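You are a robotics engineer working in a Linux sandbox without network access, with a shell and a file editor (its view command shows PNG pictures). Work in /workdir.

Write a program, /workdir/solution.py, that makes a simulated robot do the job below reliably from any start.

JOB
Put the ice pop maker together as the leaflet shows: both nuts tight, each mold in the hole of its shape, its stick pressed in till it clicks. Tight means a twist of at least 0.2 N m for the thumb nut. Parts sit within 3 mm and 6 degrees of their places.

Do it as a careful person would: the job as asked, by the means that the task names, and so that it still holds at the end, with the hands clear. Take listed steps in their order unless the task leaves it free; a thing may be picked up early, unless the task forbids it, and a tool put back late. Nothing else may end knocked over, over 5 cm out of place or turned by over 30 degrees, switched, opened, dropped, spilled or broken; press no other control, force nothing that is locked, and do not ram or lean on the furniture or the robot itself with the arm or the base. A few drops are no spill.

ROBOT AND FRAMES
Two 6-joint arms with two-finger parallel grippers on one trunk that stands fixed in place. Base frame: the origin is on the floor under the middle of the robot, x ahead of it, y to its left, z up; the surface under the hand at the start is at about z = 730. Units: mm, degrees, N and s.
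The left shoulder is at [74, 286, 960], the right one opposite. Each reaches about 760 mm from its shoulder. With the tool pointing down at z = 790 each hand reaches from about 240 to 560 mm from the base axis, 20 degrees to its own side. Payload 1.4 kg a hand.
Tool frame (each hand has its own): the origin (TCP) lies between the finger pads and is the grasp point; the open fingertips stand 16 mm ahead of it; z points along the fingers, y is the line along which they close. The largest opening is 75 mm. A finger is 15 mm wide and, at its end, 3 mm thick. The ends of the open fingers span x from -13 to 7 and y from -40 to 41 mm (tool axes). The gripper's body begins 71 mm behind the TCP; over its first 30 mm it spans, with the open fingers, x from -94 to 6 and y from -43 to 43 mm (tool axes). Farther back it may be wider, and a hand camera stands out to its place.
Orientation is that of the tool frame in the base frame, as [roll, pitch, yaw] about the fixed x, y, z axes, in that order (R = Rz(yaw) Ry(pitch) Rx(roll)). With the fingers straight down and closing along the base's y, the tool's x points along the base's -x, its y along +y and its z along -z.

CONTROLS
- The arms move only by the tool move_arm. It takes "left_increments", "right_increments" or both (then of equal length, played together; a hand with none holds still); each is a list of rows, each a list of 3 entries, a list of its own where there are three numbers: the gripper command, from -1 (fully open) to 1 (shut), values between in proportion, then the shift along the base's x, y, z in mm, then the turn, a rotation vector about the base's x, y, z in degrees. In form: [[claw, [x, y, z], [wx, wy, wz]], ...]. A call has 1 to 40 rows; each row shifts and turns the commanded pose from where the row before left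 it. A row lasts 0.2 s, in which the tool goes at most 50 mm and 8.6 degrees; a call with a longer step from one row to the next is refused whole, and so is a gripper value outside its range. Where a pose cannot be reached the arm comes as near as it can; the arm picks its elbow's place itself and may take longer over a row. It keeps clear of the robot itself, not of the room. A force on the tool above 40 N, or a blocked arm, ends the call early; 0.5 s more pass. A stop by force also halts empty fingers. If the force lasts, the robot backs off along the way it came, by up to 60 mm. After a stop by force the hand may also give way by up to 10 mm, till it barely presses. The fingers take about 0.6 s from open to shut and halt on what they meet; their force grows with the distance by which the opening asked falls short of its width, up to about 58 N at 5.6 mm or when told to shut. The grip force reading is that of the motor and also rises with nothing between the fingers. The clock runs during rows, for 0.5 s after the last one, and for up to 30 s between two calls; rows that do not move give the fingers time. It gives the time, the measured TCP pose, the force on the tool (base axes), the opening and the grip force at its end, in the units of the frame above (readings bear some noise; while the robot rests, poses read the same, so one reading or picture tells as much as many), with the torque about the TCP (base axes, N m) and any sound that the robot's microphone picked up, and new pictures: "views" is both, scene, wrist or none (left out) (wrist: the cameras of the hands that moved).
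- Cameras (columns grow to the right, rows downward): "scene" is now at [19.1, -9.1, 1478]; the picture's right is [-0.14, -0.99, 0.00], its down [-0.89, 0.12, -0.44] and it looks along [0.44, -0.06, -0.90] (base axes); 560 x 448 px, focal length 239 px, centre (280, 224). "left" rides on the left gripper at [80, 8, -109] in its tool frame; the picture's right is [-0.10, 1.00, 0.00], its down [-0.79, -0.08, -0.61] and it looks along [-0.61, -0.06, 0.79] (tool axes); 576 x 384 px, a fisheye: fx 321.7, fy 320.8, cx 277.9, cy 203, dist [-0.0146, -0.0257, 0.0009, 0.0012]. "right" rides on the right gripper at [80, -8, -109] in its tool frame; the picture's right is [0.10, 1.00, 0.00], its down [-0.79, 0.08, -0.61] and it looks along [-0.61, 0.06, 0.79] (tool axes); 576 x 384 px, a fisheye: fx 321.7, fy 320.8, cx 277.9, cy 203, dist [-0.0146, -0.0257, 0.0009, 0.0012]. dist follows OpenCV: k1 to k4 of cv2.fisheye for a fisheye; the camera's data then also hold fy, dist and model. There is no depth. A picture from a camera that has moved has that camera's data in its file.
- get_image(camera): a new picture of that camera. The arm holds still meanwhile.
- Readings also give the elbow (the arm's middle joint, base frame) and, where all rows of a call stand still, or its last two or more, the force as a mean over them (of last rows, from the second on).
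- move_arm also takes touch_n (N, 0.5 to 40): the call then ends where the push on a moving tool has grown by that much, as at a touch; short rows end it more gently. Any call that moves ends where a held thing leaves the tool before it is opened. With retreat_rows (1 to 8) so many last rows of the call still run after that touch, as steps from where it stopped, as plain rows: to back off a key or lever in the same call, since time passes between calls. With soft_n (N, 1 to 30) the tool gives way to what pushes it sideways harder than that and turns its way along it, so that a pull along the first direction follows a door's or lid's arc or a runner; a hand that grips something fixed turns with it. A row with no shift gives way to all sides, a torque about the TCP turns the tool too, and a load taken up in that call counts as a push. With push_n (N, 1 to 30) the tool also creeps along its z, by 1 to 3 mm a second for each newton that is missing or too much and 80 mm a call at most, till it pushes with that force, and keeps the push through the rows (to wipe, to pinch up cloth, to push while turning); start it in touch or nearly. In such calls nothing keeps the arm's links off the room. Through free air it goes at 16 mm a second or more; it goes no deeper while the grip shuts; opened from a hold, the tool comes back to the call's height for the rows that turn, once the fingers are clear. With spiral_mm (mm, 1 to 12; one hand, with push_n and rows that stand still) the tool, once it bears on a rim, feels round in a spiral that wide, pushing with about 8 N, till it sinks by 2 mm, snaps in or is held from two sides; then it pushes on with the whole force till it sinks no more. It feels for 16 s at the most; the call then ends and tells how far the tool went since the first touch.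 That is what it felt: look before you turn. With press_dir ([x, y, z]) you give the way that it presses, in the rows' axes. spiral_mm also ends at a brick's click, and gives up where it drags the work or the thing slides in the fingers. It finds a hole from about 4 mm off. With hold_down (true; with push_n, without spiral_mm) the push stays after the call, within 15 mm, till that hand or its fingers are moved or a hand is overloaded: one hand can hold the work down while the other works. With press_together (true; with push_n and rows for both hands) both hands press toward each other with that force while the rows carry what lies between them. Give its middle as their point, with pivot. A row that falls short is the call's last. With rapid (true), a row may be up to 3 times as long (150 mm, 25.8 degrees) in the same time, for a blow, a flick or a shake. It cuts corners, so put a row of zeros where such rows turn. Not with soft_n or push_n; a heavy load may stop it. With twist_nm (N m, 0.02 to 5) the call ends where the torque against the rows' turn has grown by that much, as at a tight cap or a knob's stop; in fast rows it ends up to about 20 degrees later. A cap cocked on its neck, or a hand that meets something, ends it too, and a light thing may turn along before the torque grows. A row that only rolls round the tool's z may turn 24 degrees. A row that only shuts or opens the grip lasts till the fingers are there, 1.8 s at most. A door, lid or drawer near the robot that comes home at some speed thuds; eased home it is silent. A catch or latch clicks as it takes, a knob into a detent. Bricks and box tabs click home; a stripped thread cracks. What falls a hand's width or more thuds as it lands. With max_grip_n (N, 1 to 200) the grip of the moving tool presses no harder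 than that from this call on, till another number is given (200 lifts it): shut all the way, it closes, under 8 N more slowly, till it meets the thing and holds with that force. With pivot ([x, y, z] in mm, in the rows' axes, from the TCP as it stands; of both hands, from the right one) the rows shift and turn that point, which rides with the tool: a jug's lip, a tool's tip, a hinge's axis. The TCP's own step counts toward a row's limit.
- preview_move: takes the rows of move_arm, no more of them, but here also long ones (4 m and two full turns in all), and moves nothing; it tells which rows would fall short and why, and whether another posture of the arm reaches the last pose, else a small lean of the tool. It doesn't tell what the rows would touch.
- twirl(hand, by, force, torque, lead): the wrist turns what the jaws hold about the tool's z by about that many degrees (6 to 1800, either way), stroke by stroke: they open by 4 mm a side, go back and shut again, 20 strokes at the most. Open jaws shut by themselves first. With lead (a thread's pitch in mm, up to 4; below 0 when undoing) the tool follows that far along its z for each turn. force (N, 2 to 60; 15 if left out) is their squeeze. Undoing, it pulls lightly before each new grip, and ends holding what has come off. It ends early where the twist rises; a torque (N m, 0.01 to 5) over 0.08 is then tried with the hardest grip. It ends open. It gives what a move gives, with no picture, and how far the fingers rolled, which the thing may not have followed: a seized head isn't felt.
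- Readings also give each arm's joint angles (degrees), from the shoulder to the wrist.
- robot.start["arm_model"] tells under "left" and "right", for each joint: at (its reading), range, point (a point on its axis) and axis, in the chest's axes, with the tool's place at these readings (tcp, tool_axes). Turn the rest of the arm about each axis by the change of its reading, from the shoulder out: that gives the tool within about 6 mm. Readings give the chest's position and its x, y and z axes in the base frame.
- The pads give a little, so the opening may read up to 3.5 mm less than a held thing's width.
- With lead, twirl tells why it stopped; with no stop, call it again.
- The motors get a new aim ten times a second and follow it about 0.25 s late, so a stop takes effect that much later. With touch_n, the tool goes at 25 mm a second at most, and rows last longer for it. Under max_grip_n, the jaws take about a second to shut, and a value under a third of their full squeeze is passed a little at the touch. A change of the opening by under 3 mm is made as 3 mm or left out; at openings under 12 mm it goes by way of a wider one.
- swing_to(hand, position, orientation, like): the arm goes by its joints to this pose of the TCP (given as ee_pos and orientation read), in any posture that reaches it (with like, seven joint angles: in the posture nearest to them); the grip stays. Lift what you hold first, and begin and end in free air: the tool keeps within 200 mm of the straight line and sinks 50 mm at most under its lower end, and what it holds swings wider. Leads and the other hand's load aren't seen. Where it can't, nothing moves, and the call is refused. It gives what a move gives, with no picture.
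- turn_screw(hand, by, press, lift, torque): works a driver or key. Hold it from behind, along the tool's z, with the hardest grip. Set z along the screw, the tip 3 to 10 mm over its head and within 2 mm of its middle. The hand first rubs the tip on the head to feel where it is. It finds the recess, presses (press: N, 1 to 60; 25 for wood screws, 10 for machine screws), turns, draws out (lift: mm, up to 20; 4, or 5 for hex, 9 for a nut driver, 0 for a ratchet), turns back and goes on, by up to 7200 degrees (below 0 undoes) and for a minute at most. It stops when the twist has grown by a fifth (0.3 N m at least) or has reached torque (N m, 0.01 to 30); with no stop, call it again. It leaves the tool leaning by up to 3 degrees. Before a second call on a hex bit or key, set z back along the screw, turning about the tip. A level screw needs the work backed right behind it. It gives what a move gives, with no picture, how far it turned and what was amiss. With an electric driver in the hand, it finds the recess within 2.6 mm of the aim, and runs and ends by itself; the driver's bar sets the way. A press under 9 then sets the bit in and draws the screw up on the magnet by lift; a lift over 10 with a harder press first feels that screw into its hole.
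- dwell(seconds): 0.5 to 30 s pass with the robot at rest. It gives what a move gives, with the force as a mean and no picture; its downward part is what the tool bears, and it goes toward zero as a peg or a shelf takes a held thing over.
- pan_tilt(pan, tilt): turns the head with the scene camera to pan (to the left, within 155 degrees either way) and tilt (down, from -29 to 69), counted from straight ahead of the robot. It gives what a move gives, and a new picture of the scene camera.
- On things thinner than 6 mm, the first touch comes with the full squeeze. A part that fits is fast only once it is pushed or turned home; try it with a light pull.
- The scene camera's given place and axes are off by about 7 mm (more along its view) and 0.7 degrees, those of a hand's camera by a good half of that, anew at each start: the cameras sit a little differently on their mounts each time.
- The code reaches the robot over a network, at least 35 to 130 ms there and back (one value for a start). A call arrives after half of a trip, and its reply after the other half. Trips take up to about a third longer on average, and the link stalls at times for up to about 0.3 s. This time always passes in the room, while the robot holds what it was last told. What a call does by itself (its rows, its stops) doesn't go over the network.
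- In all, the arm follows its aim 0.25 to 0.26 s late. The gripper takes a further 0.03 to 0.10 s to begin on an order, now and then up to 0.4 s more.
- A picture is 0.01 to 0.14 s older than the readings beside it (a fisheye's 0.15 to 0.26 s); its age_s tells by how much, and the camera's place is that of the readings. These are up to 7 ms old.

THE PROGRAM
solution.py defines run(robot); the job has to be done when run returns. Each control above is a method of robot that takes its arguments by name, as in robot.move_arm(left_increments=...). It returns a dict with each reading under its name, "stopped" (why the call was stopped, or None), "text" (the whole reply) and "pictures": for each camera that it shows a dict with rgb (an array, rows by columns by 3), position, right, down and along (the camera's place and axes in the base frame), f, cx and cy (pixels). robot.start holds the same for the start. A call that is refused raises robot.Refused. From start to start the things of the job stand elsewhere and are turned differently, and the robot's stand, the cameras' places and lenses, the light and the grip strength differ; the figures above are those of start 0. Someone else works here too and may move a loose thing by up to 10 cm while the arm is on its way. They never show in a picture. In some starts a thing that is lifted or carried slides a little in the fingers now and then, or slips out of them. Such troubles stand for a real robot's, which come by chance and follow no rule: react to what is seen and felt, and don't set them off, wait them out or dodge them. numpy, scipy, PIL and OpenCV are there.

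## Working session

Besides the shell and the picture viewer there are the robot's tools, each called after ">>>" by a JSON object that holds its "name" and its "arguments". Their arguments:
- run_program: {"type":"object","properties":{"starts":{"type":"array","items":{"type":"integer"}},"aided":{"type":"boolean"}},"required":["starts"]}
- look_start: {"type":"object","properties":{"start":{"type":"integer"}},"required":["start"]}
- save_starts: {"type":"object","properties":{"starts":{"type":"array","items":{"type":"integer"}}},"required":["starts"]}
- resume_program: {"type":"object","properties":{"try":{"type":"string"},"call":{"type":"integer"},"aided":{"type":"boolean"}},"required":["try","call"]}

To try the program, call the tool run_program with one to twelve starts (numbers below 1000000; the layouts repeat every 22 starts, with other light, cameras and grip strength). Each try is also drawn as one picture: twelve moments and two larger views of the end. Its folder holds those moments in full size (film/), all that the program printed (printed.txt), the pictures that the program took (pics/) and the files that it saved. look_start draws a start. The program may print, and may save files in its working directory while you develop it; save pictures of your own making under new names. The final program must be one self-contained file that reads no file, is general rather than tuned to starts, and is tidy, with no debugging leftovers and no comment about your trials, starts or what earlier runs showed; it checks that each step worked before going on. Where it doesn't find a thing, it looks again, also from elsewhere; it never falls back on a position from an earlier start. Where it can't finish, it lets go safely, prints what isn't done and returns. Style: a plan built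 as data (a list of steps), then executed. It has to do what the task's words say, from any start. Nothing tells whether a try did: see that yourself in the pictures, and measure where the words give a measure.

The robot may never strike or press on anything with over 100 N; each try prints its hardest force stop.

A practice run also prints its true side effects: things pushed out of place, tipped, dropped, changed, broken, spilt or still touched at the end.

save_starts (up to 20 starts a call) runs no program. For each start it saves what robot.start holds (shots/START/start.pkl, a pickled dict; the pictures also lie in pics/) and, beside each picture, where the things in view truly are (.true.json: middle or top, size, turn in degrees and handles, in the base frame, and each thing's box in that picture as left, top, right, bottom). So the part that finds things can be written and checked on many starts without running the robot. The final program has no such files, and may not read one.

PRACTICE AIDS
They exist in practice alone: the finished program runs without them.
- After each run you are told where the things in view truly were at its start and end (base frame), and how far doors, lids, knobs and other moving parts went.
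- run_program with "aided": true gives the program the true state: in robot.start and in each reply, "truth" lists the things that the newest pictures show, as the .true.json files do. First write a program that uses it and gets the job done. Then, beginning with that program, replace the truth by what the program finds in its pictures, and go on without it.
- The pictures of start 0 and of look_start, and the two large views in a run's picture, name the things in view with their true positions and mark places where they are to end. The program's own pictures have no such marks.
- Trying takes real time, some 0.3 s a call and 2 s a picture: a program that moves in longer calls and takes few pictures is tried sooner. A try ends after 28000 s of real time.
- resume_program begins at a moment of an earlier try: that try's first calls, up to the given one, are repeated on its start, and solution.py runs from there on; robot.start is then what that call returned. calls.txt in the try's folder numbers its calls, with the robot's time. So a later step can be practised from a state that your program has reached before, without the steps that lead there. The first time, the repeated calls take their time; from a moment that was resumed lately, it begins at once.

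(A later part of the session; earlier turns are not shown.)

```bash
cd /workdir; cat src/h_survey.py src/n_job.py src/o_run.py
```

```text
# ------------------------------------------------------------------ the survey of the table

STANDING = np.array([6, 6, 0.3, 0.05, 0.05, 2])
COUNTS = {"plate": 1, **{kind: 2 for kind in sorted(PARTS, key=lambda kind: family(kind) != "mold")}}


def lattice(low, high, height, step=25):
    return block(np.arange(low[0], high[0], step), np.arange(low[1], high[1], step), (height,))


class Surveyor(Rig):
    """Finds the things on the table, and finds them again."""

    @contextlib.contextmanager
    def aloft(self, height):
        """Keeps the arms so far over the table, clear of things that are not yet found."""
        self.world.floor = TABLE + height
        try:
            yield
        finally:
            self.world.floor = TABLE

    def find_furniture(self):
        world, picture = self.world, self.overview()
        for body in [body for body in world.bodies if body.kind != "platform"]:
            world.remove(body)
        finder = Finder(world, [picture])

        def find(kind, around, reach, turns=12):
            T, _, share = finder.level(kind, around, reach, turns)
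            if share < 0.4:
                raise Failure(f"the {kind} is not seen")
            finder.paint(world.add(kind, T, STANDING * (1, 1, 10 if kind == "plate" else 1, 1, 1, 1)))
            return T[:3, 3]

        base = find("base", pose(rot(Z, 90), (450, 0, TABLE)), (220, 300))
        rack = find("rack", pose(at=base + (-50, -300, 0)), 130)
        board = find("board", pose(at=base + (-50, 300, 0)), 130)
        find("plate", pose(at=board + 20 * Z), 130)
        find("leaflet", pose(at=(rack + board) / 2 + 190 * X), 40, 5)
        world.fit([picture], world.bodies)
        world.table = np.array([rack[:2] - (190, 240), board[:2] + (200, 240)])
        return picture

    def free_of_things(self, points):
        for body in self.world.bodies:
            points = points[body.shape.distance(apply(invert(body.T), points), 5) > 4]
        return points

    def box(self, centre=np.zeros(3), reach=1000):
        """The corners of the room over the table within reach of a point."""
        low, high = self.world.table
        return (np.r_[np.maximum(centre[:2] - reach, low - 40), TABLE],
                np.r_[np.minimum(centre[:2] + reach, high + 40), TABLE + 170])

    def survey(self, *_):
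        world = self.world
        pictures = [self.find_furniture()]
        rack, board = world.one("rack").T, world.one("board").T
        left = lattice(board[:2, 3] - (150, 170), board[:2, 3] + (140, 30), TABLE + 60)
        right = self.free_of_things(lattice(rack[:2, 3] - (205, 140), rack[:2, 3] + (140, 190), TABLE + 25))
        roof = apply(rack, np.repeat(RACK_HOLES, 4, 0) + 20 * Z)
        with self.aloft(125):
            pictures += self.scan("left", left, 4)
            pictures += self.scan("right", np.vstack([right, roof]), 6)
        self.collect(pictures, *self.box())
        unsure = [body for body in world.all("stick") if body.evidence < 200]
        if self.missing() or unsure:
            hidden = sum(in_sight(world, each.tool, right) for each in pictures[1:]) < 2
            pictures += self.scan("right", right[hidden | (CHANCE.random(len(right)) < 0.2)], 4, pictures, 170, 78)
            for body in unsure:
                world.remove(body)
            self.collect(pictures, *self.box())
        for stick in world.all("stick"):
            if stick.T[2, 2] < 0.9 and depth_of(SHAPES["rack"], rack, stick.centre, Z[None])[0] < 99:
                self.study(stick, pictures)
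        self.review()

    def study(self, stick, earlier):
        """Looks at a stick under the rack from the sides that are open, and finds it anew."""
        points, pictures = apply(stick.T, np.vstack([stick.shape.skin(120)[0], [-Z] * 30])), list(earlier)
        for hand in HANDS:
            pictures += self.scan(hand, points, 2, pictures, 150, 85)
        self.world.remove(stick)
        self.collect(pictures, *self.box(stick.centre, 100), [stick])

    def missing(self):
        return [kind for kind, count in COUNTS.items() if len(self.world.all(kind)) < count]

    def adopt(self, kind, T, pictures):
        body = self.world.add(kind, T, np.array([2, 2, 2, 2, 2, 4.0]))
        self.world.fit(pictures, [body], current=False)
        if kind == "nut":
            self.world.refit(pictures, body, 1.05)
            self.world.turn_up(pictures, body)
        return body

    def collect(self, pictures, low, high, former=()):
        """Adds the missing parts that the pictures show within a box, or where such a part was before."""
        world = self.world
        for picture in pictures:
            world.aim(picture)
        finder = Finder(world, pictures)
        holders = [world.one("rack").T @ pose(rot(Z, 90), (x, -80, BOARD_TOP)) for x in (0, 95)]
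        for kind in self.missing():
            likely = [T for body in former if body.kind == kind for T in (body.T, body.goal) if T is not None]
            likely += holders * (kind == "stand")
            while kind in self.missing():
                finder.tune(kind)
                found = [finder.judge(kind, T) for T in likely]
                if kind != "stand" or not any(merit for _, merit in found):
                    found.append(finder.loose(kind, low, high))
                T, merit = max(found, key=lambda each: each[1])
                if not merit:
                    break
                finder.paint(self.adopt(kind, T, pictures))

    def comb(self, centre, reach, most, height):
        """Pictures of a stretch of the table from several sides."""
        points = self.free_of_things(lattice(*self.box(centre, reach), TABLE + 30, min(reach / 6, 40)))
        pictures = []
        with self.aloft(height):
            for hand in HANDS:
                own = points[SIDE[hand] * points[:, 1] < 60]
                if len(own) > 0.3 * len(points):
                    pictures += self.scan(hand, own, most, flattest=60 if height > 100 else 78)
        return pictures

    def find_again(self, body):
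        """Looks for a thing around the place where it was, ever more widely."""
        world = self.world
        riders = world.built() if body.kind == "base" else []
        if body.home or riders:
            world.shake(6)
        pictures = [self.overview()] + self.comb(body.centre, 120, 3, 125)
        world.fit(pictures, [body], current=False)
        if body.kind == "nut" and not body.home:
            world.refit(pictures, body, 1.05)
        if body.support > 0.55 and body.evidence > 40:
            body.doubted = False
        elif body.kind in COUNTS:
            world.remove(body)
            self.collect(pictures, *self.box(body.centre, 260), [body])
        else:
            T, _, share = Finder(world, pictures, [body]).level(body.kind, body.T, 130, 40)
            if share < 0.4:
                raise Failure(f"the {body.kind} is not seen")
            for other in riders:
                other.T = T @ invert(body.T) @ other.T
            body.T, body.doubted = T, False
            world.loosen([body] + riders, STANDING)
            world.fit(pictures, [body] + riders, current=False)

    def review(self):
        """Finds again whatever is in doubt, and searches the whole table for what is missing."""
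        for _ in range(8):
            doubted = [body for body in self.world.bodies if body.doubted and not body.arm]
            if doubted:
                self.find_again(max(doubted, key=lambda body: body.shape.radius))
        pictures = []
        for height in (125, 50):
            if self.missing():
                pictures += [self.overview()] + self.comb(np.zeros(3), 1000, 5, height)
                self.collect(pictures, *self.box())

    def expect_no_surprise(self):
        for body in self.world.bodies:
            if body.doubted:
                raise Failure(f"the {body.kind} is not where it was")
# ------------------------------------------------------------------ the job

# Steps of one stage may be taken in any order; a stage begins when the one before it is done.
Step = collections.namedtuple("Step", "stage action kind where", defaults=["", ""])
PLAN = [
    Step(0, "survey"),
    Step(1, "draw_near", "base"),
    Step(2, "stand_up", "sticks"),
    *[Step(3, "place", "stand", where) for where in ("left", "right")],
    Step(4, "place", "plate", "top"),
    *[Step(5, "screw", "nut", where) for where in ("right", "left")],
    *[Step(6, "place", form + " mold", where) for where in ("far", "near") for form in FORMS],
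    *[Step(7, "plug", form + " stick", where) for where in ("far", "near") for form in FORMS],
    Step(8, "put_back", "rack"),
    Step(9, "inspect"),
]
ATTEMPTS, WITHIN_REACH = 12, 440.0


class Job(Fitter):
    """The actions of the plan, and its execution."""

    done = ()

    def pull_for(self, base):
        """The shift that brings the base's sockets to where a hand reaches down on them, and the one that needs it."""
        farthest_pull = min(self.world.table[0, 0] + 70 - base.T[0, 3], 0)
        shifts = block(np.arange(0, farthest_pull - 1, -10), (0, -15, 15, 30, 45), (0,))
        sockets = apply(base.T, block((STUD_X, -STUD_X), (0,), (0,))) + shifts[:, None]
        beyond = np.min([norm((sockets - foot)[..., :2]) for foot in ARM_FOOT.values()], 0) - WITHIN_REACH
        beyond = np.maximum(beyond, sockets[..., 0] - WITHIN_REACH).clip(0)
        rooms = np.array([sliding_room(self.world, base, by) for by in shifts])
        costs = 4 * beyond.max(1) + norm(shifts * (0.5, 1, 0)) + 8 * (min(rooms[0], 20) - rooms).clip(0)
        best = costs.argmin() if costs[0] - costs.min() > 35 else 0
        return shifts[best], sockets[0, beyond[0].argmax()]

    def draw_near(self, kind, _):
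        base = self.world.one(kind)
        for _ in range(3):
            by, socket = self.pull_for(base)
            if not by.any():
                break
            self.drag(base, socket, by)

    def stand_up(self, *_):
        """Stands those sticks in the rack that would be hard to get at once the assembly is in the way."""
        world = self.world
        for stick in [stick for stick in world.all("stick") if stick.arm or stick.T[2, 2] < 0.9]:
            if not stick.arm:
                gone = [body for body in world.bodies if body.kind in COUNTS]
                assembly = world.add("assembly", world.one("base").T, np.zeros(6))
                later = Planner(world, stick, without=gone).least_cost()
                world.remove(assembly)
                if later < 6 + 2 * self.whim or later < Planner(world, stick).least_cost() + 1.5:
                    continue
            for seat in rack_seats(world)[:3]:
                if Planner(world, stick, self.whim).leg(seat):
                    self.set_in(stick, seat, self.fetch([stick], seat)[1])
                    break

    def occupant(self, kind, where):
        """The part that is in a place, if there is one."""
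        bodies = self.world.all(kind)
        if all(body.home != where for body in bodies):
            with contextlib.suppress(Failure):
                seat = seat_of(self.world, kind, where)
                for body in [body for body in bodies if not body.home and not body.arm and sits(body, seat)][:1]:
                    body.home = where
        return next((body for body in bodies if body.home == where), None)

    def spares(self, kind):
        bodies = [body for body in self.world.all(kind) if not body.home]
        if not bodies:
            raise Failure(f"no {kind} is found")
        return bodies

    def place(self, kind, where):
        if kind.split()[0] in FORMS and not any(arm.load for arm in self.arms.values()):
            self.straighten()
        seat, body = seat_of(self.world, kind, where), self.occupant(kind, where)
        if not body:
            body, T = self.fetch(self.spares(kind), seat)
            self.set_in(body, seat, T)
            body.home = where
        return body, seat

    def screw(self, kind, where):
        seat, nut = seat_of(self.world, kind, where), self.occupant(kind, where)
        if nut:
            hand = max(HANDS, key=lambda hand: len(sweep(self.world, hand, seat.parent)))
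        else:
            nut, _ = self.fetch(self.spares(kind), seat)
            hand = nut.arm.hand
            self.start_nut(nut, seat)
            nut.home = where
        self.screw_down(nut, seat, hand)

    def plug(self, kind, where):
        stick, seat = self.place(kind, where)
        if not stick.clicked:
            self.press_home(stick, seat)

    def put_back(self, kind, _):
        """Slides the rack back to its place, if it was drawn nearer."""
        rack = self.world.one(kind)
        for _ in range(3):
            if not self.rack_place or norm(self.rack_place - rack.T[:3, 3]) < 20:
                return
            self.drag(rack, rack.centre, (self.rack_place - rack.T[:3, 3]) * (1, 1, 0), self.cargo(rack))
        raise Failure("the rack does not go back to its place")

    def inspect(self, *_):
        """Looks the assembly over from both sides, and makes sure that every part is still in its place."""
        world = self.world
        world.shake()
        points = apply(world.one("plate").T, block(np.linspace(-120, 120, 7), (-43, 43), (25,)))
        for hand in HANDS:
            self.scan(hand, points, 2, flattest=70)
        self.expect_no_surprise()
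        self.straighten()
        for body in world.built():
            if body.kind.split()[0] in FORMS and not sits(body, seat_of(world, body.kind, body.home), 1.5):
                body.home = None
                raise Failure(f"a {body.kind} has come out of its place")
        for hand in HANDS:
            self.park(hand)

    def recover(self, keep):
        """Gets the hands clear, puts down what they hold unless it is to be kept, and looks round."""
        for _ in range(4):
            try:
                for hand in HANDS:
                    self.withdraw(hand)
                for body in [arm.load for arm in self.arms.values() if arm.load]:
                    if body.doubted or not keep:
                        self.lay_aside(body)
                self.review()
                return
            except Exception as failure:
                print("While recovering:", failure)

    def attempt(self, step, count):
        """Tries a step; tells whether it worked."""
        self.whim = min(0.5 * count, 3)
        try:
            getattr(self, step.action)(step.kind, step.where)
            return True
        except Exception as failure:
            print(f"{describe(step)}, attempt {count + 1}: {failure}")
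            self.recover(keep=count % 3 < 2 and count + 1 < ATTEMPTS)
            return False

    def execute(self, plan):
        """Takes the steps stage by stage, a failed one again after the others; gives those that are not done."""
        counts, step = collections.Counter(), None
        while True:
            self.done = [each for each in self.done if not each.where or self.occupant(each.kind, each.where)]
            left = [each for each in plan if each not in self.done]
            ready = [each for each in left if each.stage == left[0].stage and counts[each] < ATTEMPTS]
            if not ready:
                return left
            if step not in ready or not any(arm.load for arm in self.arms.values()):
                step = min(ready, key=lambda each: counts[each] // 2)
            if self.attempt(step, counts[step]):
                self.done.append(step)
            counts[step] += 1

    def finish(self):
        self.recover(keep=False)
        with contextlib.suppress(Failure):
            self.put_back("rack", "")
        for hand in HANDS:
            with contextlib.suppress(Failure):
                self.park(hand)


def describe(step):
    return " ".join(word for word in (step.action.replace("_", " "), step.where, step.kind) if word)
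def run(robot):
    job = Job(robot)
    left = job.execute(PLAN)
    if left:
        job.finish()
        print("Not done:", "; ".join(describe(step) for step in left))
    else:
        print("The ice pop maker is assembled.")
```

```bash
cd /workdir; cat src/d_world.py
```

```text
# ------------------------------------------------------------------ the estimate of arms and things

LEVEL = np.array([1, 1, 0, 0, 0, 1.0])
BALL = unit(block((-1, 0, 1), (-1, 0, 1), (-1, 0, 1))[np.arange(27) != 13])


def read_pose(reply, hand):
    R = Rotation.from_euler("xyz", reply[hand + "_orientation"], degrees=True).as_matrix()
    return pose(R, reply[hand + "_ee_pos"])


@functools.lru_cache(maxsize=None)
def clouds(shape):
    return [np.vstack([solid.corners, solid.skin(60)[0]]) for solid in shape.solids]


class Arm:
    """An arm's readings, and the errors that lie between them and the truth."""

    FOOT, ZERO, MOUNT, FLEX, PLAY, DRIFT = (slice(6 * k, 6 * k + 6) for k in range(6))
    TYPICAL = np.r_[np.zeros(18), 0, 0.04, 0.03, 0.28, 0.35, 0, 0.135, 0.17, 0.17, 0.14, 0.18, 0.05, np.zeros(6)]
    SPREAD = np.r_[9, 9, 9, 0.7, 0.7, 0.7, 1, 1.2, 1.2, 3, 3, 3, 3, 3, 3, 0.4, 0.4, 0.4,
                   0, 0.015, 0.02, 0.12, 0.2, 0, 0.04, 0.08, 0.08, 0.06, 0.06, 0.04, 0.04, 0.03, 0.04, 0.07, 0.07, 0.07]
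    BENDING = np.array([0.15, 0.15, 0.2, 0.35, 0.35, 0.35])
    MASSES = np.array([1.4, 1.0, 0.45, 0.4, 0.7])

    def __init__(self, hand, first, reply):
        self.hand, self.slot = hand, np.arange(first, first + 36)
        self.errors = self.TYPICAL.copy()
        self.q, self.slack = joints(hand, read_pose(reply, hand))[0], np.zeros(6)
        self.load, self.span = None, 0.0
        self.read(reply)

    def read(self, reply):
        """Takes a reply's readings; returns how far the joints went."""
        self.reading, self.opening = read_pose(reply, self.hand), reply[self.hand + "_gripper_width"]
        travel = joints(self.hand, self.reading)[0] - self.q
        self.q, self.slack = self.q + travel, np.clip(self.slack + travel / 0.135, -1, 1)
        return norm(travel)

    def strains(self, q, slack):
        """The torque of gravity on each joint, and the side of its play at which the joint rests."""
        T, points, axes = links(self.hand, q)
        centres = np.vstack([(points[1:5] + points[2:]) / 2, apply(T, (-40, 0, -90))])
        weights = np.triu(np.tile(self.MASSES, (6, 1)), -1) * 9.81e-3
        arms = weights @ centres - weights.sum(1)[:, None] * points
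        torques = axes[:, 1] * arms[:, 0] - axes[:, 0] * arms[:, 1]
        side = np.tanh(torques / 0.1)
        return torques, side - (1 - abs(side)) * slack

    def bias(self, q, slack):
        torques, side = self.strains(q, slack)
        e = self.errors
        return e[self.ZERO] + e[self.DRIFT] + e[self.FLEX] * torques + e[self.PLAY] * side

    @property
    def foot(self):
        return twist(self.errors[self.FOOT], ARM_FOOT[self.hand])

    def true(self, q, slack):
        return self.foot @ links(self.hand, q + self.bias(q, slack))[0]

    @property
    def T(self):
        return self.true(self.q, self.slack)

    def nearly(self, q):
        """The tool's true poses at some joint readings, near enough for planning."""
        return self.foot @ links(self.hand, q + self.offset)[0]

    def balls(self, q):
        return apply(self.foot, arm_balls(self.hand, q + self.offset).reshape(-1, 3)).reshape(*q.shape[:-1], -1, 3)

    @property
    def offset(self):
        return self.bias(self.q, self.slack)

    def solve(self, T):
        """The joint readings, near enough for planning, at which the tool is truly at T, and their room."""
        q, room = joints(self.hand, invert(self.foot) @ T)
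        q, room = q - self.offset, np.minimum(room, joints(self.hand, T)[1] + 3)
        return q, np.minimum(room, np.minimum(q - JOINT_RANGE[:, 0], JOINT_RANGE[:, 1] - q).min(-1))

    def reading_for(self, T):
        """What the arm will read when its tool has gone from here to the true pose T."""
        true = joints(self.hand, invert(self.foot) @ T)[0]
        way = true - self.q - self.bias(self.q, self.slack)
        slack = np.clip(self.slack + way / 0.06, -1, 1)
        return links(self.hand, true - self.bias(self.q + way, slack))[0]

    def jacobian(self, about):
        """How the errors shift and turn the tool, about a point."""
        _, points, axes = links(self.hand, self.q + self.errors[self.ZERO])
        each = np.c_[np.cross(axes, about - points) * RAD, axes].T
        torques, side = self.strains(self.q, self.slack)
        return np.hstack([carried(ARM_FOOT[self.hand], about), each, np.zeros((6, 6)), each * torques, each * side, each])

    def fingers(self):
        return [(FINGERS[side], self.T @ pose(at=Y * side * self.opening / 2)) for side in (1, -1)]


class Body:
    """A thing at pose T. While a hand holds it, grip is its pose in the tool's frame.

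    Evidence is how much of its edges the last pictures should show, support the share that they did show.
    On its way to a seat, goal is its pose there. Once it is built in, home names its place.
    """

    def __init__(self, kind, slot):
        self.kind, self.shape, self.slot = kind, SHAPES[kind], slot
        self.T, self.arm, self.grip = np.eye(4), None, None
        self.support = self.evidence = self.bore = 0.0
        self.doubted, self.clicked, self.goal, self.home = False, False, None, None

    @property
    def centre(self):
        return apply(self.T, self.shape.centre)

    @property
    def merit(self):
        return self.evidence * (self.support - 0.3)


class World:
    """Arms, scene camera and things, with the covariance of their errors (a Kalman filter)."""

    CAMERA = np.arange(72, 78)

    def __init__(self, reply):
        self.arms = {hand: Arm(hand, 36 * k, reply) for k, hand in enumerate(HANDS)}
        self.scene, self.bodies = np.zeros(6), []
        self.table, self.floor = np.array([[150.0, -700], [800, 700]]), TABLE
        self.casts = {name: [] for name in ("scene", *HANDS)}
        self.P = np.diag(np.r_[Arm.SPREAD, Arm.SPREAD, 5, 5, 8, 0.7, 0.7, 0.7] ** 2)
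        self.add("platform", np.eye(4), np.array([1, 1, 2, 0.1, 0.1, 0.1]))

    def read(self, reply):
        for arm in self.arms.values():
            kept, i = math.exp(-arm.read(reply) / 20), arm.slot[Arm.DRIFT]
            arm.errors[Arm.DRIFT] *= kept
            self.P[i] *= kept
            self.P[:, i] *= kept
            self.P[i, i] += (1 - kept ** 2) * Arm.SPREAD[Arm.DRIFT] ** 2
        self.refresh()

    def refresh(self):
        for body in self.bodies:
            if body.arm:
                body.T = body.arm.T @ body.grip

    def all(self, kind):
        return [body for body in self.bodies if kind in body.kind]

    def one(self, kind):
        return next(iter(self.all(kind)), None)

    def add(self, kind, T, spread):
        body = Body(kind, len(self.P) + np.arange(6))
        self.P = np.pad(self.P, (0, 6))
        self.bodies.append(body)
        self.put(body, T, spread)
        return body

    def remove(self, body):
        kept = np.setdiff1d(np.arange(len(self.P)), body.slot)
        self.P = self.P[np.ix_(kept, kept)]
        self.bodies.remove(body)
        for other in self.bodies:
            other.slot = np.searchsorted(kept, other.slot)

    def put(self, body, T, spread, arm=None, axes=np.eye(3), about=None):
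        """Starts a thing's estimate anew, at rest or in an arm's hand."""
        if body.arm and body.arm.load is body:
            body.arm.load = None
        body.T, body.arm = T, arm
        if arm:
            body.grip, arm.load, arm.span = invert(arm.T) @ T, body, arm.opening
        self.P[body.slot] = self.P[:, body.slot] = 0
        self.loosen([body], spread, axes, about)

    def pass_to(self, body, arm):
        """Notes that a thing rides with an arm from now on, or with none."""
        before = self.jacobian(body, body.centre)
        if body.arm and body.arm.load is body:
            body.arm.load = None
        body.arm = arm
        if arm:
            body.grip, arm.load, arm.span = invert(arm.T) @ body.T, body, arm.opening
        after, G = self.jacobian(body, body.centre), np.eye(len(self.P))
        G[body.slot] += np.linalg.solve(after[:, body.slot], before - after)
        self.P = G @ self.P @ G.T

    def tie(self, body, T, holder, spread, axes, about):
        """Takes in that an arm or a thing keeps a thing at T, give or take spread along and about some axes."""
        H = self.jacobian(body, about)
        if isinstance(holder, Arm):
            H[:, holder.slot] -= holder.jacobian(about)
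        else:
            H -= self.jacobian(holder, about)
        way = T @ invert(body.T)
        self.learn(in_axes(axes.T) @ H, in_axes(axes.T) @ np.r_[apply(way, about) - about, turn_of(way[:3, :3])], spread)

    def jolt(self, arm):
        """Allows that an arm bends under a load, or springs back from one."""
        i = arm.slot[Arm.DRIFT]
        self.P[i, i] += Arm.BENDING ** 2

    def loosen(self, bodies, spread, axes=np.eye(3), about=None):
        """Allows that things may have shifted and turned together by about that much."""
        G = np.zeros((len(self.P), 6))
        for body in bodies:
            lever = carried(bodies[0].centre if about is None else about, body.centre)
            G[body.slot] = in_axes(body.T[:3, :3].T) @ lever @ in_axes(axes) * spread
        self.P += G @ G.T

    def jacobian(self, body, about):
        """How the errors shift and turn a thing, about a point."""
        H = np.zeros((6, len(self.P)))
        H[:, body.slot] = carried(body.centre, about) @ in_axes(body.T[:3, :3])
        if body.arm:
            H[:, body.arm.slot] = body.arm.jacobian(about)
        return H

    def camera_jacobian(self, picture, about, moving=True):
        H, arm = np.zeros((6, len(self.P))), self.arms.get(picture.name)
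        if arm and moving:
            H[:, arm.slot] = arm.jacobian(about)
        slot = arm.slot[Arm.MOUNT] if arm else self.CAMERA
        H[:, slot] = carried(picture.T[:3, 3], about) @ in_axes(picture.T[:3, :3])
        return H

    def correct(self, change):
        for arm in self.arms.values():
            arm.errors += change[arm.slot]
        self.scene += change[self.CAMERA]
        for body in self.bodies:
            own = twist(change[body.slot], body.shape.centre)
            body.T = body.T @ own
            if body.arm:
                body.grip = body.grip @ own
        self.refresh()

    def learn(self, H, surprise, noise):
        """Takes in that H times the errors is known to be surprise, give or take noise."""
        gain = np.linalg.solve(H @ self.P @ H.T + np.diag(np.square(noise)), H @ self.P).T
        self.correct(gain @ surprise)
        self.P -= gain @ H @ self.P

    def picture(self, name, data):
        """A picture just taken, with the robot's own parts in it marked."""
        picture = Picture(name, data)
        if name in self.arms:
            arm = self.arms[name]
            picture.q, picture.slack, picture.tool = arm.q, arm.slack, arm.T
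            picture.mount = invert(arm.reading) @ picture.told
        self.aim(picture)
        self.mask(picture)
        self.balance(picture)
        return picture

    def balance(self, picture):
        """Takes a camera's colour cast out, going by the robot's own grey parts."""
        if picture.name in self.arms:
            patch = block((7,), np.linspace(8, 13, 5), np.linspace(-50, -28, 12))
            fingers = zip(self.arms[picture.name].fingers(), (1, -1))
            grey = np.vstack([apply(T, patch * (1, side, 1)) for (_, T), side in fingers])
        else:
            grey = block(np.linspace(60, 140, 8), np.linspace(-200, 200, 30), (859,))
        colours = sample(picture.rgb, picture.pixels(grey)[None])[0]
        self.casts[picture.name].append(np.median(colours / (colours.mean(1, keepdims=True) + 1e-3), 0))
        picture.rgb /= np.median(self.casts[picture.name], 0).clip(0.85, 1.15).astype(np.float32)

    def aim(self, picture):
        arm = self.arms.get(picture.name)
        if arm:
            picture.T = arm.true(picture.q, picture.slack) @ picture.mount @ twist(arm.errors[Arm.MOUNT])
        else:
            picture.T = picture.told @ twist(self.scene)

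    def mask(self, picture):
        picture.cover[:] = FAR
        for arm in self.arms.values():
            own = arm.hand == picture.name
            pieces = arm.fingers() + [(PALM, arm.T), (CAMERA, arm.T)][:1 if own else 2]
            picture.hide([apply(T, cloud) for shape, T in pieces for cloud in clouds(shape)], 2 if own else 3)
            if not own:
                picture.hide([centre + BALL * ARM_BALL for centre in arm.balls(arm.q)], 3)

    def sights(self, pictures, bodies, current, with_fingers):
        """For each thing in each picture: the thing, its edges, its pose, and how the errors move it there."""
        for picture in pictures:
            self.aim(picture)
            for body in bodies:
                others = [(other.shape, other.T) for other in self.bodies if other is not body]
                edges = Edges(picture, body.shape, body.T, others)
                if edges.weights.sum() > 4:
                    H = self.jacobian(body, body.centre) - self.camera_jacobian(picture, body.centre)
                    H[:, :self.CAMERA[-1] + 1] *= current
                    yield body, edges, body.T, H
            if with_fingers and picture.name in self.arms:
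                for shape, T in self.arms[picture.name].fingers():
                    bare = copy.copy(picture)
                    bare.cover = np.full_like(picture.cover, FAR)
                    edges = Edges(bare, shape, T, [])
                    edges.keep(edges.by_colour & (shape.points[edges.index, 2] > -25))
                    yield None, edges, T, -self.camera_jacobian(picture, apply(T, shape.centre), moving=False)

    def fit(self, pictures, bodies=None, current=True, with_fingers=False):
        """Refines the estimate by the edges in pictures; those that are not current leave the arms alone."""
        bodies = [body for body in self.bodies if body.kind != "leaflet"] if bodies is None else bodies
        total, limit, absent = np.zeros(len(self.P)), 40.0, []
        for body in bodies:
            body.support = body.evidence = 0.0
        for _ in range(6):
            sights = [sight for sight in self.sights(pictures, bodies, current, with_fingers) if sight[0] not in absent]
            if not sights:
                self.correct(-total)
                return
            H = np.vstack([np.vstack([sight[3], np.zeros(len(self.P))]) for sight in sights])
            own = [0.12] * 6 if current else [0.6, 0.6, 0.6, 0.3, 0.3, 0.3]
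            noise = np.ravel([own + [0.7 if body and body.arm else 0.2] for body, *_ in sights])
            S = H @ self.P @ H.T + np.diag(noise ** 2)
            blocks = [slice(7 * k, 7 * k + 7) for k in range(len(sights))]
            for (_, edges, T, _), k in zip(sights, blocks):
                edges.search(T, S[k, k], limit)
            pull, strength, supports = anneal([sight[1] for sight in sights], blocks, S, H @ total)
            change = self.P @ H.T @ pull - total
            self.correct(change)
            total += change
            moved = max(abs(sight[1].jacobian @ (H[k] @ change)).max() for sight, k in zip(sights, blocks))
            for body in set(sight[0] for sight in sights) - {None}:
                mine = np.array([each for sight, each in zip(sights, supports) if sight[0] is body])
                body.support, body.evidence = mine[:, 0].sum() / mine[:, 1].sum(), mine[:, 1].sum()
            unseen = [body for body in bodies if body not in absent and body.evidence and body.support < 0.3]
            if limit < 40:
                absent += unseen
            if moved < 1.5 and not unseen:
                break
            limit = float(np.clip(moved, 3, limit / 2))
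        self.P -= self.P @ H.T @ np.linalg.solve(np.eye(len(S)) + strength @ S, strength) @ H @ self.P
        self.P = (self.P + self.P.T) / 2
        for picture in pictures:
            self.aim(picture)

    def guesses(self, body):
        """Where else a thing may lie: for each guess, the arguments with which put() starts from it."""
        if body.arm:
            axes, pad = body.arm.T[:3, :3], apply(body.arm.T, PAD)
            slides = [np.r_[7 * way, 0, 0, 0] for way in rot(Y, range(0, 360, 60)) @ X]
            slides += [np.r_[0, 0, 0, degrees * Y] for degrees in (0, 8, -8)]
            return [(twist(in_axes(axes) @ slide, pad) @ body.T, np.array([3, 0.4, 3, 1, 5, 1]), body.arm, axes, pad)
                    for slide in slides]
        if body.kind not in PARTS:
            return [(T, np.array([12, 12, 0.5, 0.1, 0.1, 3]))
                    for T in shifted(body.T, block((0, -35, 35), (0, -25, 25), (0,)))]
        poses = [body.T]
        if body.kind == "nut":  # Its outline is much the same from all sides.
            own, leans = body.T[:3, 2], ((0, 360), (26, 60), (90, 45))
            for axis in np.vstack([rot(Z, range(0, 360, step)) @ rot(Y, lean) @ Z for lean, step in leans]):
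                axis = -axis if axis @ own < -0.5 else axis
                poses.append(twist(np.r_[0, 0, 0, unit(np.cross(own, axis)) * angle(own, axis)], body.centre) @ body.T)
        return [(T, np.array([4, 4, 2, 4, 4, 6])) for T in poses]

    def refit(self, pictures, body, margin=1.3):
        """Seeks the edges of a thing farther off, and takes what is found if it matches clearly better."""
        start, P = body.T, self.P.copy()
        least = min(max(body.support + 0.15, 0.55), 0.74) if body.arm else 0.55
        best = margin * max(body.merit, 0.1 * body.evidence), start, body.grip, body.support, body.evidence, P
        for guess in self.guesses(body):
            self.P = P.copy()
            self.put(body, *guess)
            self.fit(pictures, [body], current=False)
            if body.support > least and body.merit > best[0]:
                best = body.merit, body.T, body.grip, body.support, body.evidence, self.P
        _, body.T, body.grip, body.support, body.evidence, self.P = best
        body.bore *= max(start[:3, 2] @ body.T[:3, 2], 0)

    def built(self):
        return [body for body in self.bodies if body.home]

    def shake(self, amount=1.0):
        """Allows that the assembly has slid on the table, and rocked on its stands."""
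        base, built = self.one("base"), self.built()
        self.loosen([base] + built, amount * np.array([1, 1, 0.05, 0.02, 0.02, 0.5]))
        self.loosen(built, amount * np.array([0.4, 0.4, 0.15, 0.5, 0.2, 0.1]), base.T[:3, :3], base.centre)
        for body in built:
            self.loosen([body], np.full(6, 0.15 * math.sqrt(amount)))

    def visible(self, picture, points):
        eye = picture.T[:3, 3]
        distances, rays = norm(points - eye), unit(points - eye)
        seen = picture.shows(picture.pixels(points), distances)
        for body in self.bodies:
            seen &= depth_of(body.shape, body.T, eye, rays) > distances - 1.5
        return seen

    def coloured(self, picture, body):
        """The share of a thing's visible side that has its colour in a picture."""
        points = apply(body.T, body.shape.skin(120)[0])
        points = points[self.visible(picture, points)]
        if len(points) < 12:
            return 1.0
        least, drop = COLOURS[body.shape.colour][1:]
        values = feature(body.shape.colour, sample(picture.rgb, picture.pixels(points)[None]))
        return (values > least - drop / 3).mean()

    def watch(self, pictures):
        """Follows things that have shifted a little, and casts doubt on those that are gone."""
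        for _ in range(2):
            evidence = sum(body.evidence for body in self.built())
            if evidence > 60 and sum(body.support * body.evidence for body in self.built()) < 0.5 * evidence:
                self.shake(6)
                self.fit(pictures, [self.one("base")] + self.built())
        for body in self.bodies:
            part = body.kind in PARTS
            if body.kind in FIXTURES or body.evidence < (25 if part else 150) or body.support > 0.35:
                continue
            if not body.arm:
                self.refit(pictures, body)
            if part and body.support < 0.3 and (body.evidence > 45 or body.arm):
                body.doubted |= min(self.coloured(picture, body) for picture in pictures) < 0.6
            body.doubted |= body.support < 0.15 and not part

    def turn_up(self, pictures, nut):
        """Turns a nut's model over if the pictures show its bore on top; tells whether it did."""
        for picture in pictures:
            eye = apply(invert(nut.T), picture.T[:3, 3])
            under = eye[2] < NUT_TOP / 2
            height = 0 if under else NUT_TOP
            points = apply(nut.T, np.vstack([ring(2 * r, 2 * r, r, height) for r in (1, 3, 8)]))
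            pixels_a_mm = abs(eye[2] - height) / (eye @ eye) * picture.focal[0]
            if pixels_a_mm > 0.35 and self.visible(picture, points).all():
                middle, inner, outer = sample(picture.rgb, picture.pixels(points)[None])[0, :, 2].reshape(3, -1)
                dark = min(middle.min(), inner.min()) < 0.62 * np.median(outer)
                nut.bore += pixels_a_mm * (3 if dark else -1) * (1 if under else -1)
        if nut.bore < 0:
            self.put(nut, nut.T @ pose(rot(X, 180), NUT_TOP * Z), np.array([1, 1, 1, 2, 2, 2.0]))
            nut.bore *= -1
            return True
        return False


def anneal(all_edges, blocks, S, already):
    """Matches edges ever more strictly. S is the covariance of their shifts, already what was applied."""
    shift, strength, drive = np.zeros(len(S)), np.zeros_like(S), np.zeros(len(S))
    for share in np.linspace(0, 1, 9):
        supports = []
        for edges, k in zip(all_edges, blocks):
            J, spread = edges.jacobian, (0.55 * edges.reach) ** (1 - share) * 0.7 ** share
            found, weights = edges.match(J @ shift[k], spread)
            supports.append((weights.sum(), edges.weights.sum()))
            weights = weights * ramp(weights.sum() / edges.weights.sum(), 0.15, 0.5) / spread ** 2
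            strength[k, k] = J.T @ (J * weights[:, None])
            drive[k] = J.T @ (weights * found) + strength[k, k] @ already[k]
        pull = np.linalg.solve(np.eye(len(S)) + strength @ S, drive)
        shift = S @ pull - already
    return pull, strength, supports
```

```bash
cd /workdir; cat src/e_find.py src/g_rig.py
```

```text
# ------------------------------------------------------------------ finding things

CHANCE = np.random.default_rng(0)
VIVID = ("red", "green", "yellow", "blue")
LEANS = {"stick": (0, 104, 116), "mold": (0, 83, 180), "stand": (0, 90), "nut": (0, 90), "plate": (0,)}


def family(kind):
    return kind.split()[-1]


def spun(T, changes, about):
    """Poses that are shifted and turned in the base's axes, each about a point of its own frame."""
    R = Rotation.from_rotvec(changes[:, 3:], degrees=True).as_matrix() @ T[..., :3, :3]
    return pose(R, apply(T, about) + changes[:, :3] - R @ about)


class Sheet:
    """A picture, and what the known things explain of it."""

    def __init__(self, picture, table):
        self.picture = picture
        height, width = picture.cover.shape
        pixels = np.mgrid[0:width:2, 0:height:2].T.reshape(-1, 2) + 0.5
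        self.rays, self.size = picture.rays(pixels).astype(np.float32), (width, height)
        self.depth, self.owner = np.full(len(pixels), FAR), np.full(len(pixels), "", object)
        self.open = picture.shows(np.mgrid[0:width, 0:height].T, 0)
        ground = picture.at_height(pixels, TABLE)
        self.off_table = self.whole(((ground[:, :2] < table[0]) | (ground[:, :2] > table[1])).any(1))
        self.pixel_area = self.whole(norm(ground - picture.T[:3, 3]) / picture.focal[0]) ** 2
        smooth = cv2.GaussianBlur(picture.rgb, (0, 0), 0.7)
        above = {colour: feature(colour, smooth) - least for colour, (_, least, _) in COLOURS.items()}
        if picture.name == "scene":
            brown = (self.off_table == 0) & self.open & (smooth[..., 0] > 1.3 * smooth[..., 2])
            above["wood"] -= np.median(above["wood"][brown]) + 0.022 if brown.any() else 0
        looks = {colour: ramp(above[colour], -drop / 3, drop / 3) for colour, (_, _, drop) in COLOURS.items()}
        looks["sky"] *= 1 - looks["blue"]
        looks["wood"] *= 1 - np.maximum(looks["yellow"], looks["green"])
        self.looks = {colour: np.uint8(255 * share) for colour, share in looks.items()}

    def whole(self, coarse):
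        coarse = coarse.reshape(self.size[1] // 2, -1).astype(np.float32)
        return cv2.resize(coarse, self.size, interpolation=cv2.INTER_NEAREST)

    def paint(self, shape, T):
        depth = depth_of(shape, T, self.picture.T[:3, 3], self.rays)
        self.owner[depth < self.depth] = shape.colour
        self.depth = np.minimum(self.depth, depth)

    def tune(self, kind):
        """Rates each pixel for a thing of that kind: +1 if it calls for one, -1 if it rules one out."""
        colour = SHAPES[kind].colour
        hiding = VIVID + ("white",) * (colour == "wood")
        looks = {each: self.looks[each] / np.float32(255) for each in (colour, *hiding)}
        unexplained = {each: looks[each] * (1 - cv2.dilate(self.whole(self.owner == each), np.ones((5, 5))))
                       for each in looks}
        other = np.max([unexplained[each] * (each != colour) for each in unexplained], 0)
        if kind == "stand":
            patches = cv2.connectedComponents((unexplained[colour] * self.open > 0.3).astype(np.uint8))[1]
            areas = np.bincount(patches.ravel(), (self.pixel_area * (1 + 20 * self.off_table)).ravel())
            unexplained[colour] *= areas[patches] < 20000
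        elif colour == "white":
            unexplained[colour] *= 1 - self.off_table * (self.whole(self.owner == "") > 0)
        rating = (unexplained[colour] - (1 - looks[colour]) * (1 - other)) * self.open
        self.layers = np.dstack([rating, np.minimum(self.whole(self.depth) + 5, self.picture.cover)])

    def rate(self, points):
        """The rating at points (rows x columns x 3), zero where they are hidden."""
        layers = sample(self.layers, self.picture.pixels(points).clip(-9, 999))
        return layers[..., 0] * (layers[..., 1] > norm(points - self.picture.T[:3, 3].astype(points.dtype)))


class Finder:
    """Looks in pictures for poses at which a thing covers the pixels of its colour that nothing else explains."""

    def __init__(self, world, pictures, without=()):
        self.world, self.pictures = world, pictures
        self.sheets = [Sheet(picture, world.table) for picture in pictures]
        for body in world.bodies:
            if body not in without:
                self.paint(body)

    def paint(self, body):
        for sheet in self.sheets:
            sheet.paint(body.shape, body.T)

    def tune(self, kind):
        for sheet in self.sheets:
            sheet.tune(kind)

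    def score(self, shape, poses, count=120):
        """For each pose, the area that speaks for it less that against it, and all of the area that speaks."""
        skin, normals, area = shape.skin(count)
        poses = poses.astype(np.float32)
        points = skin.astype(np.float32) @ poses[:, :3, :3].transpose(0, 2, 1) + poses[:, None, :3, 3]
        centres = apply(poses, shape.centre)
        total, speaking = np.zeros((2, len(poses)))
        for sheet in self.sheets:
            to_eye = sheet.picture.T[:3, 3] - centres
            i = np.flatnonzero(unit(to_eye) @ sheet.picture.T[:3, 2] < -0.4)
            if len(i):
                facing = ((unit(to_eye[i])[:, None] @ poses[i, :3, :3])[:, 0] @ normals.T).clip(0)
                rating = sheet.rate(points[i]) * facing
                weight = area * np.minimum(sheet.picture.focal[0] / norm(to_eye[i]), 1) ** 2
                total[i] += weight * rating.sum(1)
                speaking[i] += weight * abs(rating).sum(1)
        sunk = np.maximum(TABLE - 3 - points[..., 2].min(1), 0)
        return total - sunk * speaking / 20, speaking

    def climb(self, shape, poses, spread, count=120, tumble=True):
        """The best pose near any of the given ones, by random steps that grow finer."""
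        scores = self.score(shape, poses, count)[0]
        for kept, tries, rounds, scale in ((150, 1, 7, 1.0), (40, 3, 8, 0.7), (10, 10, 8, 0.4), (2, 40, 6, 0.2)):
            best = np.argsort(-scores)[:kept]
            poses, scores = poses[best], scores[best]
            for _ in range(rounds):
                trial = np.repeat(poses, tries, 0)
                steps = CHANCE.normal(size=(len(trial), 6)) * spread * scale * CHANCE.uniform(0.2, 1, (len(trial), 1))
                trial = spun(trial, steps, shape.centre)
                if tumble:
                    rolls = CHANCE.uniform(0, 180, len(trial)) * (CHANCE.random(len(trial)) < 0.3)
                    trial = trial @ pose(rot(Z, rolls))
                rated = self.score(shape, trial, count)[0].reshape(-1, tries)
                pick = rated.argmax(1) + tries * np.arange(len(poses))
                better = rated.max(1) > scores
                poses[better], scores[better] = trial[pick[better]], rated.max(1)[better]
        T = poses[scores.argmax()]
        total, speaking = self.score(shape, T[None], count)
        return T, total[0], total[0] / max(speaking[0], 1)

    def level(self, kind, around, reach, turns=15):
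        """A thing that lies level, within reach of the given pose."""
        self.tune(kind)
        changes = CHANCE.uniform(-1, 1, (1500, 6)) * np.r_[np.broadcast_to(reach, 2), 0, 0, 0, turns]
        shape = SHAPES[kind]
        return self.climb(shape, spun(around, changes, shape.centre), LEVEL * (20, 20, 0, 0, 0, 4), 300, False)

    def spots(self, low, high, count, tried):
        """Points in a box, away from those tried, at which the pictures agree on an unexplained thing."""
        spots = [np.zeros((0, 3))]
        for sheet in self.sheets:
            pixels = np.argwhere(sheet.layers[..., 0] > 0.6)[:, ::-1]
            if len(pixels):
                pixels = pixels[CHANCE.integers(len(pixels), size=30000 // len(self.sheets))]
                spots.append(sheet.picture.at_height(pixels, CHANCE.uniform(low[2], high[2], len(pixels))))
        spots = np.vstack(spots)
        spots = spots[((spots > low) & (spots < high)).all(1)]
        for point in tried:
            spots = spots[norm(spots - point) > 40]
        if len(spots) < 10:
            return None
        votes = np.array([sheet.rate(spots[None])[0] for sheet in self.sheets])
        votes = np.minimum(votes.clip(0).sum(0), 3) + 1.5 * votes.clip(None, 0).sum(0)
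        odds = np.exp(3 * (votes - votes.max()))
        return spots[CHANCE.choice(len(spots), count, p=odds / odds.sum())]

    def judge(self, kind, T):
        """Fits a pose to the edges. Gives the pose, and a merit that is zero unless the thing is there."""
        trial = self.world.add(kind, T, np.array([2, 2, 2, 3, 3, 5.0]))
        self.world.fit(self.pictures, [trial], current=False)
        self.world.remove(trial)
        total, speaking = self.score(trial.shape, trial.T[None], 400)
        coloured = total[0] > max(0.45 * speaking[0], 100)
        support, evidence, share = (0.52, 80, -0.6) if kind == "stand" else (0.6, 150, 0.2)
        outlined = trial.support > support and trial.evidence > evidence and total[0] > share * speaking[0]
        new = all(norm(body.centre - trial.centre) > 12 for body in self.world.all(kind))
        there = new and trial.support > 0.45 and trial.evidence > 14 and (coloured or outlined)
        return trial.T, max(total[0], 100) * trial.support * there

    def loose(self, kind, low, high, count=1500):
        """The best pose of a part within a box, standing or lying, and its merit."""
        shape, found, tried = SHAPES[kind], [(None, 0.0)], []
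        rolls = {"round stick": (0, 45, 90, 135), "square stick": (0, 90), "plate": (0, 90)}.get(kind, (0,))
        for _ in range(3):
            spots = self.spots(low, high, count, tried)
            if spots is None or any(merit for _, merit in found):
                break
            for lean in LEANS[family(kind)]:
                R = rot(Z, CHANCE.uniform(0, 360, count)) @ rot(Y, lean) @ rot(Z, 90 * CHANCE.integers(2, size=count))
                skin = shape.skin(120)[0][CHANCE.integers(120, size=count)]
                poses = pose(R, spots - (R @ skin[..., None])[..., 0])
                T, _, share = self.climb(shape, poses, np.array([8, 8, 8, 5, 5, 18.0]))
                tried.append(apply(T, shape.centre))
                if share > 0.3:
                    found += [self.judge(kind, T @ pose(rot(Z, roll))) for roll in rolls]
        return max(found, key=lambda each: each[1])
# ------------------------------------------------------------------ moving and looking

LENS = np.array([80.0, 0, -109])
SIGHT = rot(Y, -20) @ Z
PARKED = np.array([-58.0, -8, 92, 82, 90, 0])
SLIP = np.array([0.8, 0.2, 0.8, 0.6, 2.0, 0.6])
# By so many degrees a joint comes to rest short of its aim, while so much of its former lag is lost.
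FRICTION, FADING = np.array([0.17, 0.35, 0.27, 0.24, 0.2, 0.16]), np.array([0.4, 0.5, 0.55, 0.2, 0.1, 0.1])


class Failure(Exception):
    """Something did not work out; the step that it belongs to is begun again."""


def in_sight(world, T, points, without=()):
    """Which points the camera of a hand at pose T would show."""
    x, y, z = (apply(invert(T), points) - LENS).T
    seen = (z > 0) & (-x > 0.1 * z) & (-x < 0.62 * z) & (abs(y) < 0.8 * z)
    eye = apply(T, LENS)
    for body in world.bodies:
        i = np.flatnonzero(seen & (body not in without))
        seen[i] = depth_of(body.shape, body.T, eye, unit(points[i] - eye)) > norm(points[i] - eye) - 3
    return seen


class Rig:
    """The robot, with the estimate that its readings and pictures feed."""

    def __init__(self, robot):
        self.robot, self.reply = robot, robot.start
        self.world = World(robot.start)
        self.arms = self.world.arms
        self.aims = {hand: arm.reading for hand, arm in self.arms.items()}
        self.openings = {hand: FULL_OPEN for hand in HANDS}
        self.looks = {hand: 0 for hand in HANDS}

    def call(self, name, **options):
        try:
            self.reply = getattr(self.robot, name)(**options)
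        except self.robot.Refused as refusal:
            raise Failure(f"a call was refused: {refusal}") from None
        self.world.read(self.reply)
        if any(sound in str(self.reply.get("heard")) for sound in ("snap", "click")):
            for stick, arm in itertools.product(self.world.all("stick"), self.arms.values()):
                stick.clicked |= norm(apply(stick.T, 80 * Z) - arm.T[:3, 3]) < 35
        return self.reply

    def check_loads(self):
        """Fails if the fingers that held a thing have shut on nothing."""
        for arm in self.arms.values():
            body = arm.load
            if body and arm.opening < min(arm.span / 2, 4):
                self.world.put(body, shifted(body.T, (TABLE + 20 - body.centre[2]) * Z), np.ones(6))
                body.doubted = True
                raise Failure(f"the {body.kind} has slipped out of the {arm.hand} hand")

    def row(self, hand, A, B):
        shift, rotation = gap(A, B)
        return [float(np.clip(1 - 2 * self.openings[hand] / FULL_OPEN, -1, 1)), shift.tolist(), rotation.tolist()]

    def play(self, hand, aims, **options):
        """Aims a hand's motors at some poses in turn; tells whether they went through all of them."""
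        for first in range(0, len(aims), 40):
            part = aims[first:first + 40]
            rows = [self.row(hand, A, B) for A, B in zip([self.aims[hand]] + part, part)]
            reply = self.call("move_arm", **{hand + "_increments": rows}, **options)
            through = not reply["stopped"] and not any("out of reach" in key for key in reply)
            self.aims[hand] = part[-1] if through else self.arms[hand].reading
            self.check_loads()
            if not through:
                return False
        return True

    def aim_for(self, hand, T):
        """Where to aim the motors for the tool to go from where it is to the true pose T."""
        arm = self.arms[hand]
        goal, lag = joints(hand, arm.reading_for(T))[0], joints(hand, self.aims[hand])[0] - arm.q
        moving = 1 - np.exp(-abs(goal - arm.q) / 0.3)
        return links(hand, goal + lag + moving * (FRICTION * np.sign(goal - arm.q) - FADING * lag))[0]

    def strain(self, hand):
        """How far below the tool its motors are aimed."""
        return self.arms[hand].reading[2, 3] - self.aims[hand][2, 3]

    def steer(self, hand, corners, mm, degrees, rest=1, **options):
        """Aims the motors along straight lines through some poses, by so much a row at most."""
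        corners = [self.aims[hand], *corners]
        aims = [T for A, B in zip(corners, corners[1:]) for T in between(A, B, mm, degrees)]
        return self.play(hand, aims + aims[-1:] * rest, **options)

    def follow(self, hand, poses, degrees, **options):
        """Moves the tool through true poses that lie close together."""
        return self.steer(hand, [self.aim_for(hand, T) for T in poses], 20, degrees, **options)

    def slide(self, hand, T, pace=12, rest=1):
        """Moves the tool straight to T, by at most pace mm a row."""
        return self.steer(hand, [self.aim_for(hand, T)], pace, min(pace / 2, 6), rest)

    def settle(self, hand, T, mm=0.5, degrees=0.4, tries=4):
        """Takes out what the soft joints have left of the way to T."""
        for _ in range(tries):
            shift, rotation = gap(self.arms[hand].T, T)
            if norm(shift) < mm and norm(rotation) < degrees:
                break
            self.slide(hand, T)

    def relax(self, hand):
        """Aims the motors at where the tool is, so that it presses on nothing."""
        self.steer(hand, [self.arms[hand].reading], 12, 6, 0)

    def travel(self, hand, T, alone=True):
        """Takes the tool to T by a free way, as a rule after the other arm has made room."""
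        arm = self.arms[hand]
        if alone:
            self.park(OTHER[hand])
        route = Space(self.world, hand).route(T) if arm.solve(T)[1] > 0 else None
        if route is None:
            raise Failure(f"the {hand} hand finds no free way")
        route[0], route[-1] = (joints(hand, each)[0] for each in (self.aims[hand], arm.reading_for(T)))
        aims = []
        for a, b in zip(route, route[1:]):
            count = strides(hand, a, b) + 2
            times = np.linspace(0, 1, 200)
            speeds = np.cumsum(np.minimum(np.minimum(times, 1 - times) * count / 2, 1) + 0.01)
            shares = np.interp(np.linspace(0, 1, math.ceil(count) + 1), times, speeds - speeds[0])[1:]
            aims += list(links(hand, a + (b - a) * (shares / shares[-1])[:, None])[0])
        if not self.steer(hand, aims, 49, 8.5, 0):
            raise Failure(f"the {hand} arm was stopped on its way: {self.reply['stopped']}")

    def park(self, hand):
        arm = self.arms[hand]
        if abs(arm.q - PARKED).max() > 5:
            self.travel(hand, arm.nearly(PARKED), alone=False)

    def open_to(self, hand, opening, **options):
        self.openings[hand] = min(opening, FULL_OPEN)
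        self.play(hand, [self.aims[hand]] * 2, **options)

    def snap(self, hand):
        """A picture of a hand's camera, once the arm is at rest."""
        self.play(hand, [self.aims[hand]], views="wrist")
        return self.world.picture(hand, self.reply["pictures"][hand])

    def look(self, hand, wary=False):
        """Takes a picture and refines the estimate by it; wary, if what the hand holds has likely slid."""
        world, arm, pictures = self.world, self.arms[hand], [self.snap(hand)]
        self.looks[hand] += 1
        if arm.load:
            world.loosen([arm.load], SLIP, arm.T[:3, :3], apply(arm.T, PAD))
        world.fit(pictures, with_fingers=self.looks[hand] < 5)
        if arm.load and arm.load.support < 0.5:
            world.loosen([arm.load], 5 * SLIP, arm.T[:3, :3], apply(arm.T, PAD))
            world.fit(pictures, [arm.load])
        if arm.load and (wary or arm.load.support < 0.5 or arm.load.evidence > 60):
            world.refit(pictures, arm.load, 1.2)
        world.watch(pictures)
        return pictures

    def overview(self):
        """A picture of the head camera with both arms out of its way, and empty hands open for further looks."""
        for hand in HANDS:
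            self.park(hand)
            if not self.arms[hand].load:
                self.open_to(hand, FULL_OPEN)
        return self.world.picture("scene", self.call("pan_tilt", pan=0, tilt=60)["pictures"]["scene"])

    def viewpoints(self, hand, targets, near, flattest, count=140):
        """Free poses, at random, from which a hand's camera looks at one of the targets."""
        arm, tries = self.arms[hand], 40 * count
        R = rot(Z, CHANCE.uniform(0, 360, tries)) @ rot(Y, CHANCE.uniform(0, 90, tries))
        R = R @ rot(Z, CHANCE.uniform(0, 360, tries)) @ DOWN
        sight, targets = R @ SIGHT, targets[CHANCE.integers(len(targets), size=tries)]
        poses = pose(R, targets - sight * CHANCE.uniform(near, 380, (tries, 1)) - R @ LENS)
        slope = np.arccos(-sight[:, 2]) / RAD
        poses = poses[(arm.solve(poses)[1] > 6) & (slope < flattest)][:3 * count]
        if len(poses):
            load = arm.load and (arm.load.shape, arm.load.grip)
            poses = poses[Space(self.world, hand).room(poses, load=load) > 24]
        return poses[:count]

    def scan(self, hand, points, most, earlier=(), near=220, flattest=60):
        """Takes pictures until each of the points was seen from several sides, or so many are taken."""
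        arm, pictures = self.arms[hand], []
        self.park(OTHER[hand])
        poses = self.viewpoints(hand, points, near, flattest)
        if not len(poses):
            return pictures
        to_eyes = apply(poses, LENS)[:, None] - points
        worth = np.array([in_sight(self.world, T, points) for T in poses]) * np.minimum(290 / norm(to_eyes), 1) ** 2

        def discount(T):
            to_eye = apply(T, LENS) - points
            apart = np.arccos((unit(to_eyes) * unit(to_eye)).sum(-1).clip(-1, 1)) / RAD
            worth[:] *= 1 - in_sight(self.world, T, points) * (norm(to_eye) < 420) * (1 - 0.5 * ramp(apart, 10, 45))

        for picture in earlier:
            if picture.name in HANDS:
                discount(picture.tool)
        while len(pictures) < most and worth.sum(1).max() > 0.02 * len(points):
            best = (worth.sum(1) / (1 + 0.002 * abs(arm.solve(poses)[0] - arm.q).max(1))).argmax()
            self.travel(hand, poses[best])
            pictures += self.look(hand)
            discount(poses[best])
        return pictures
```

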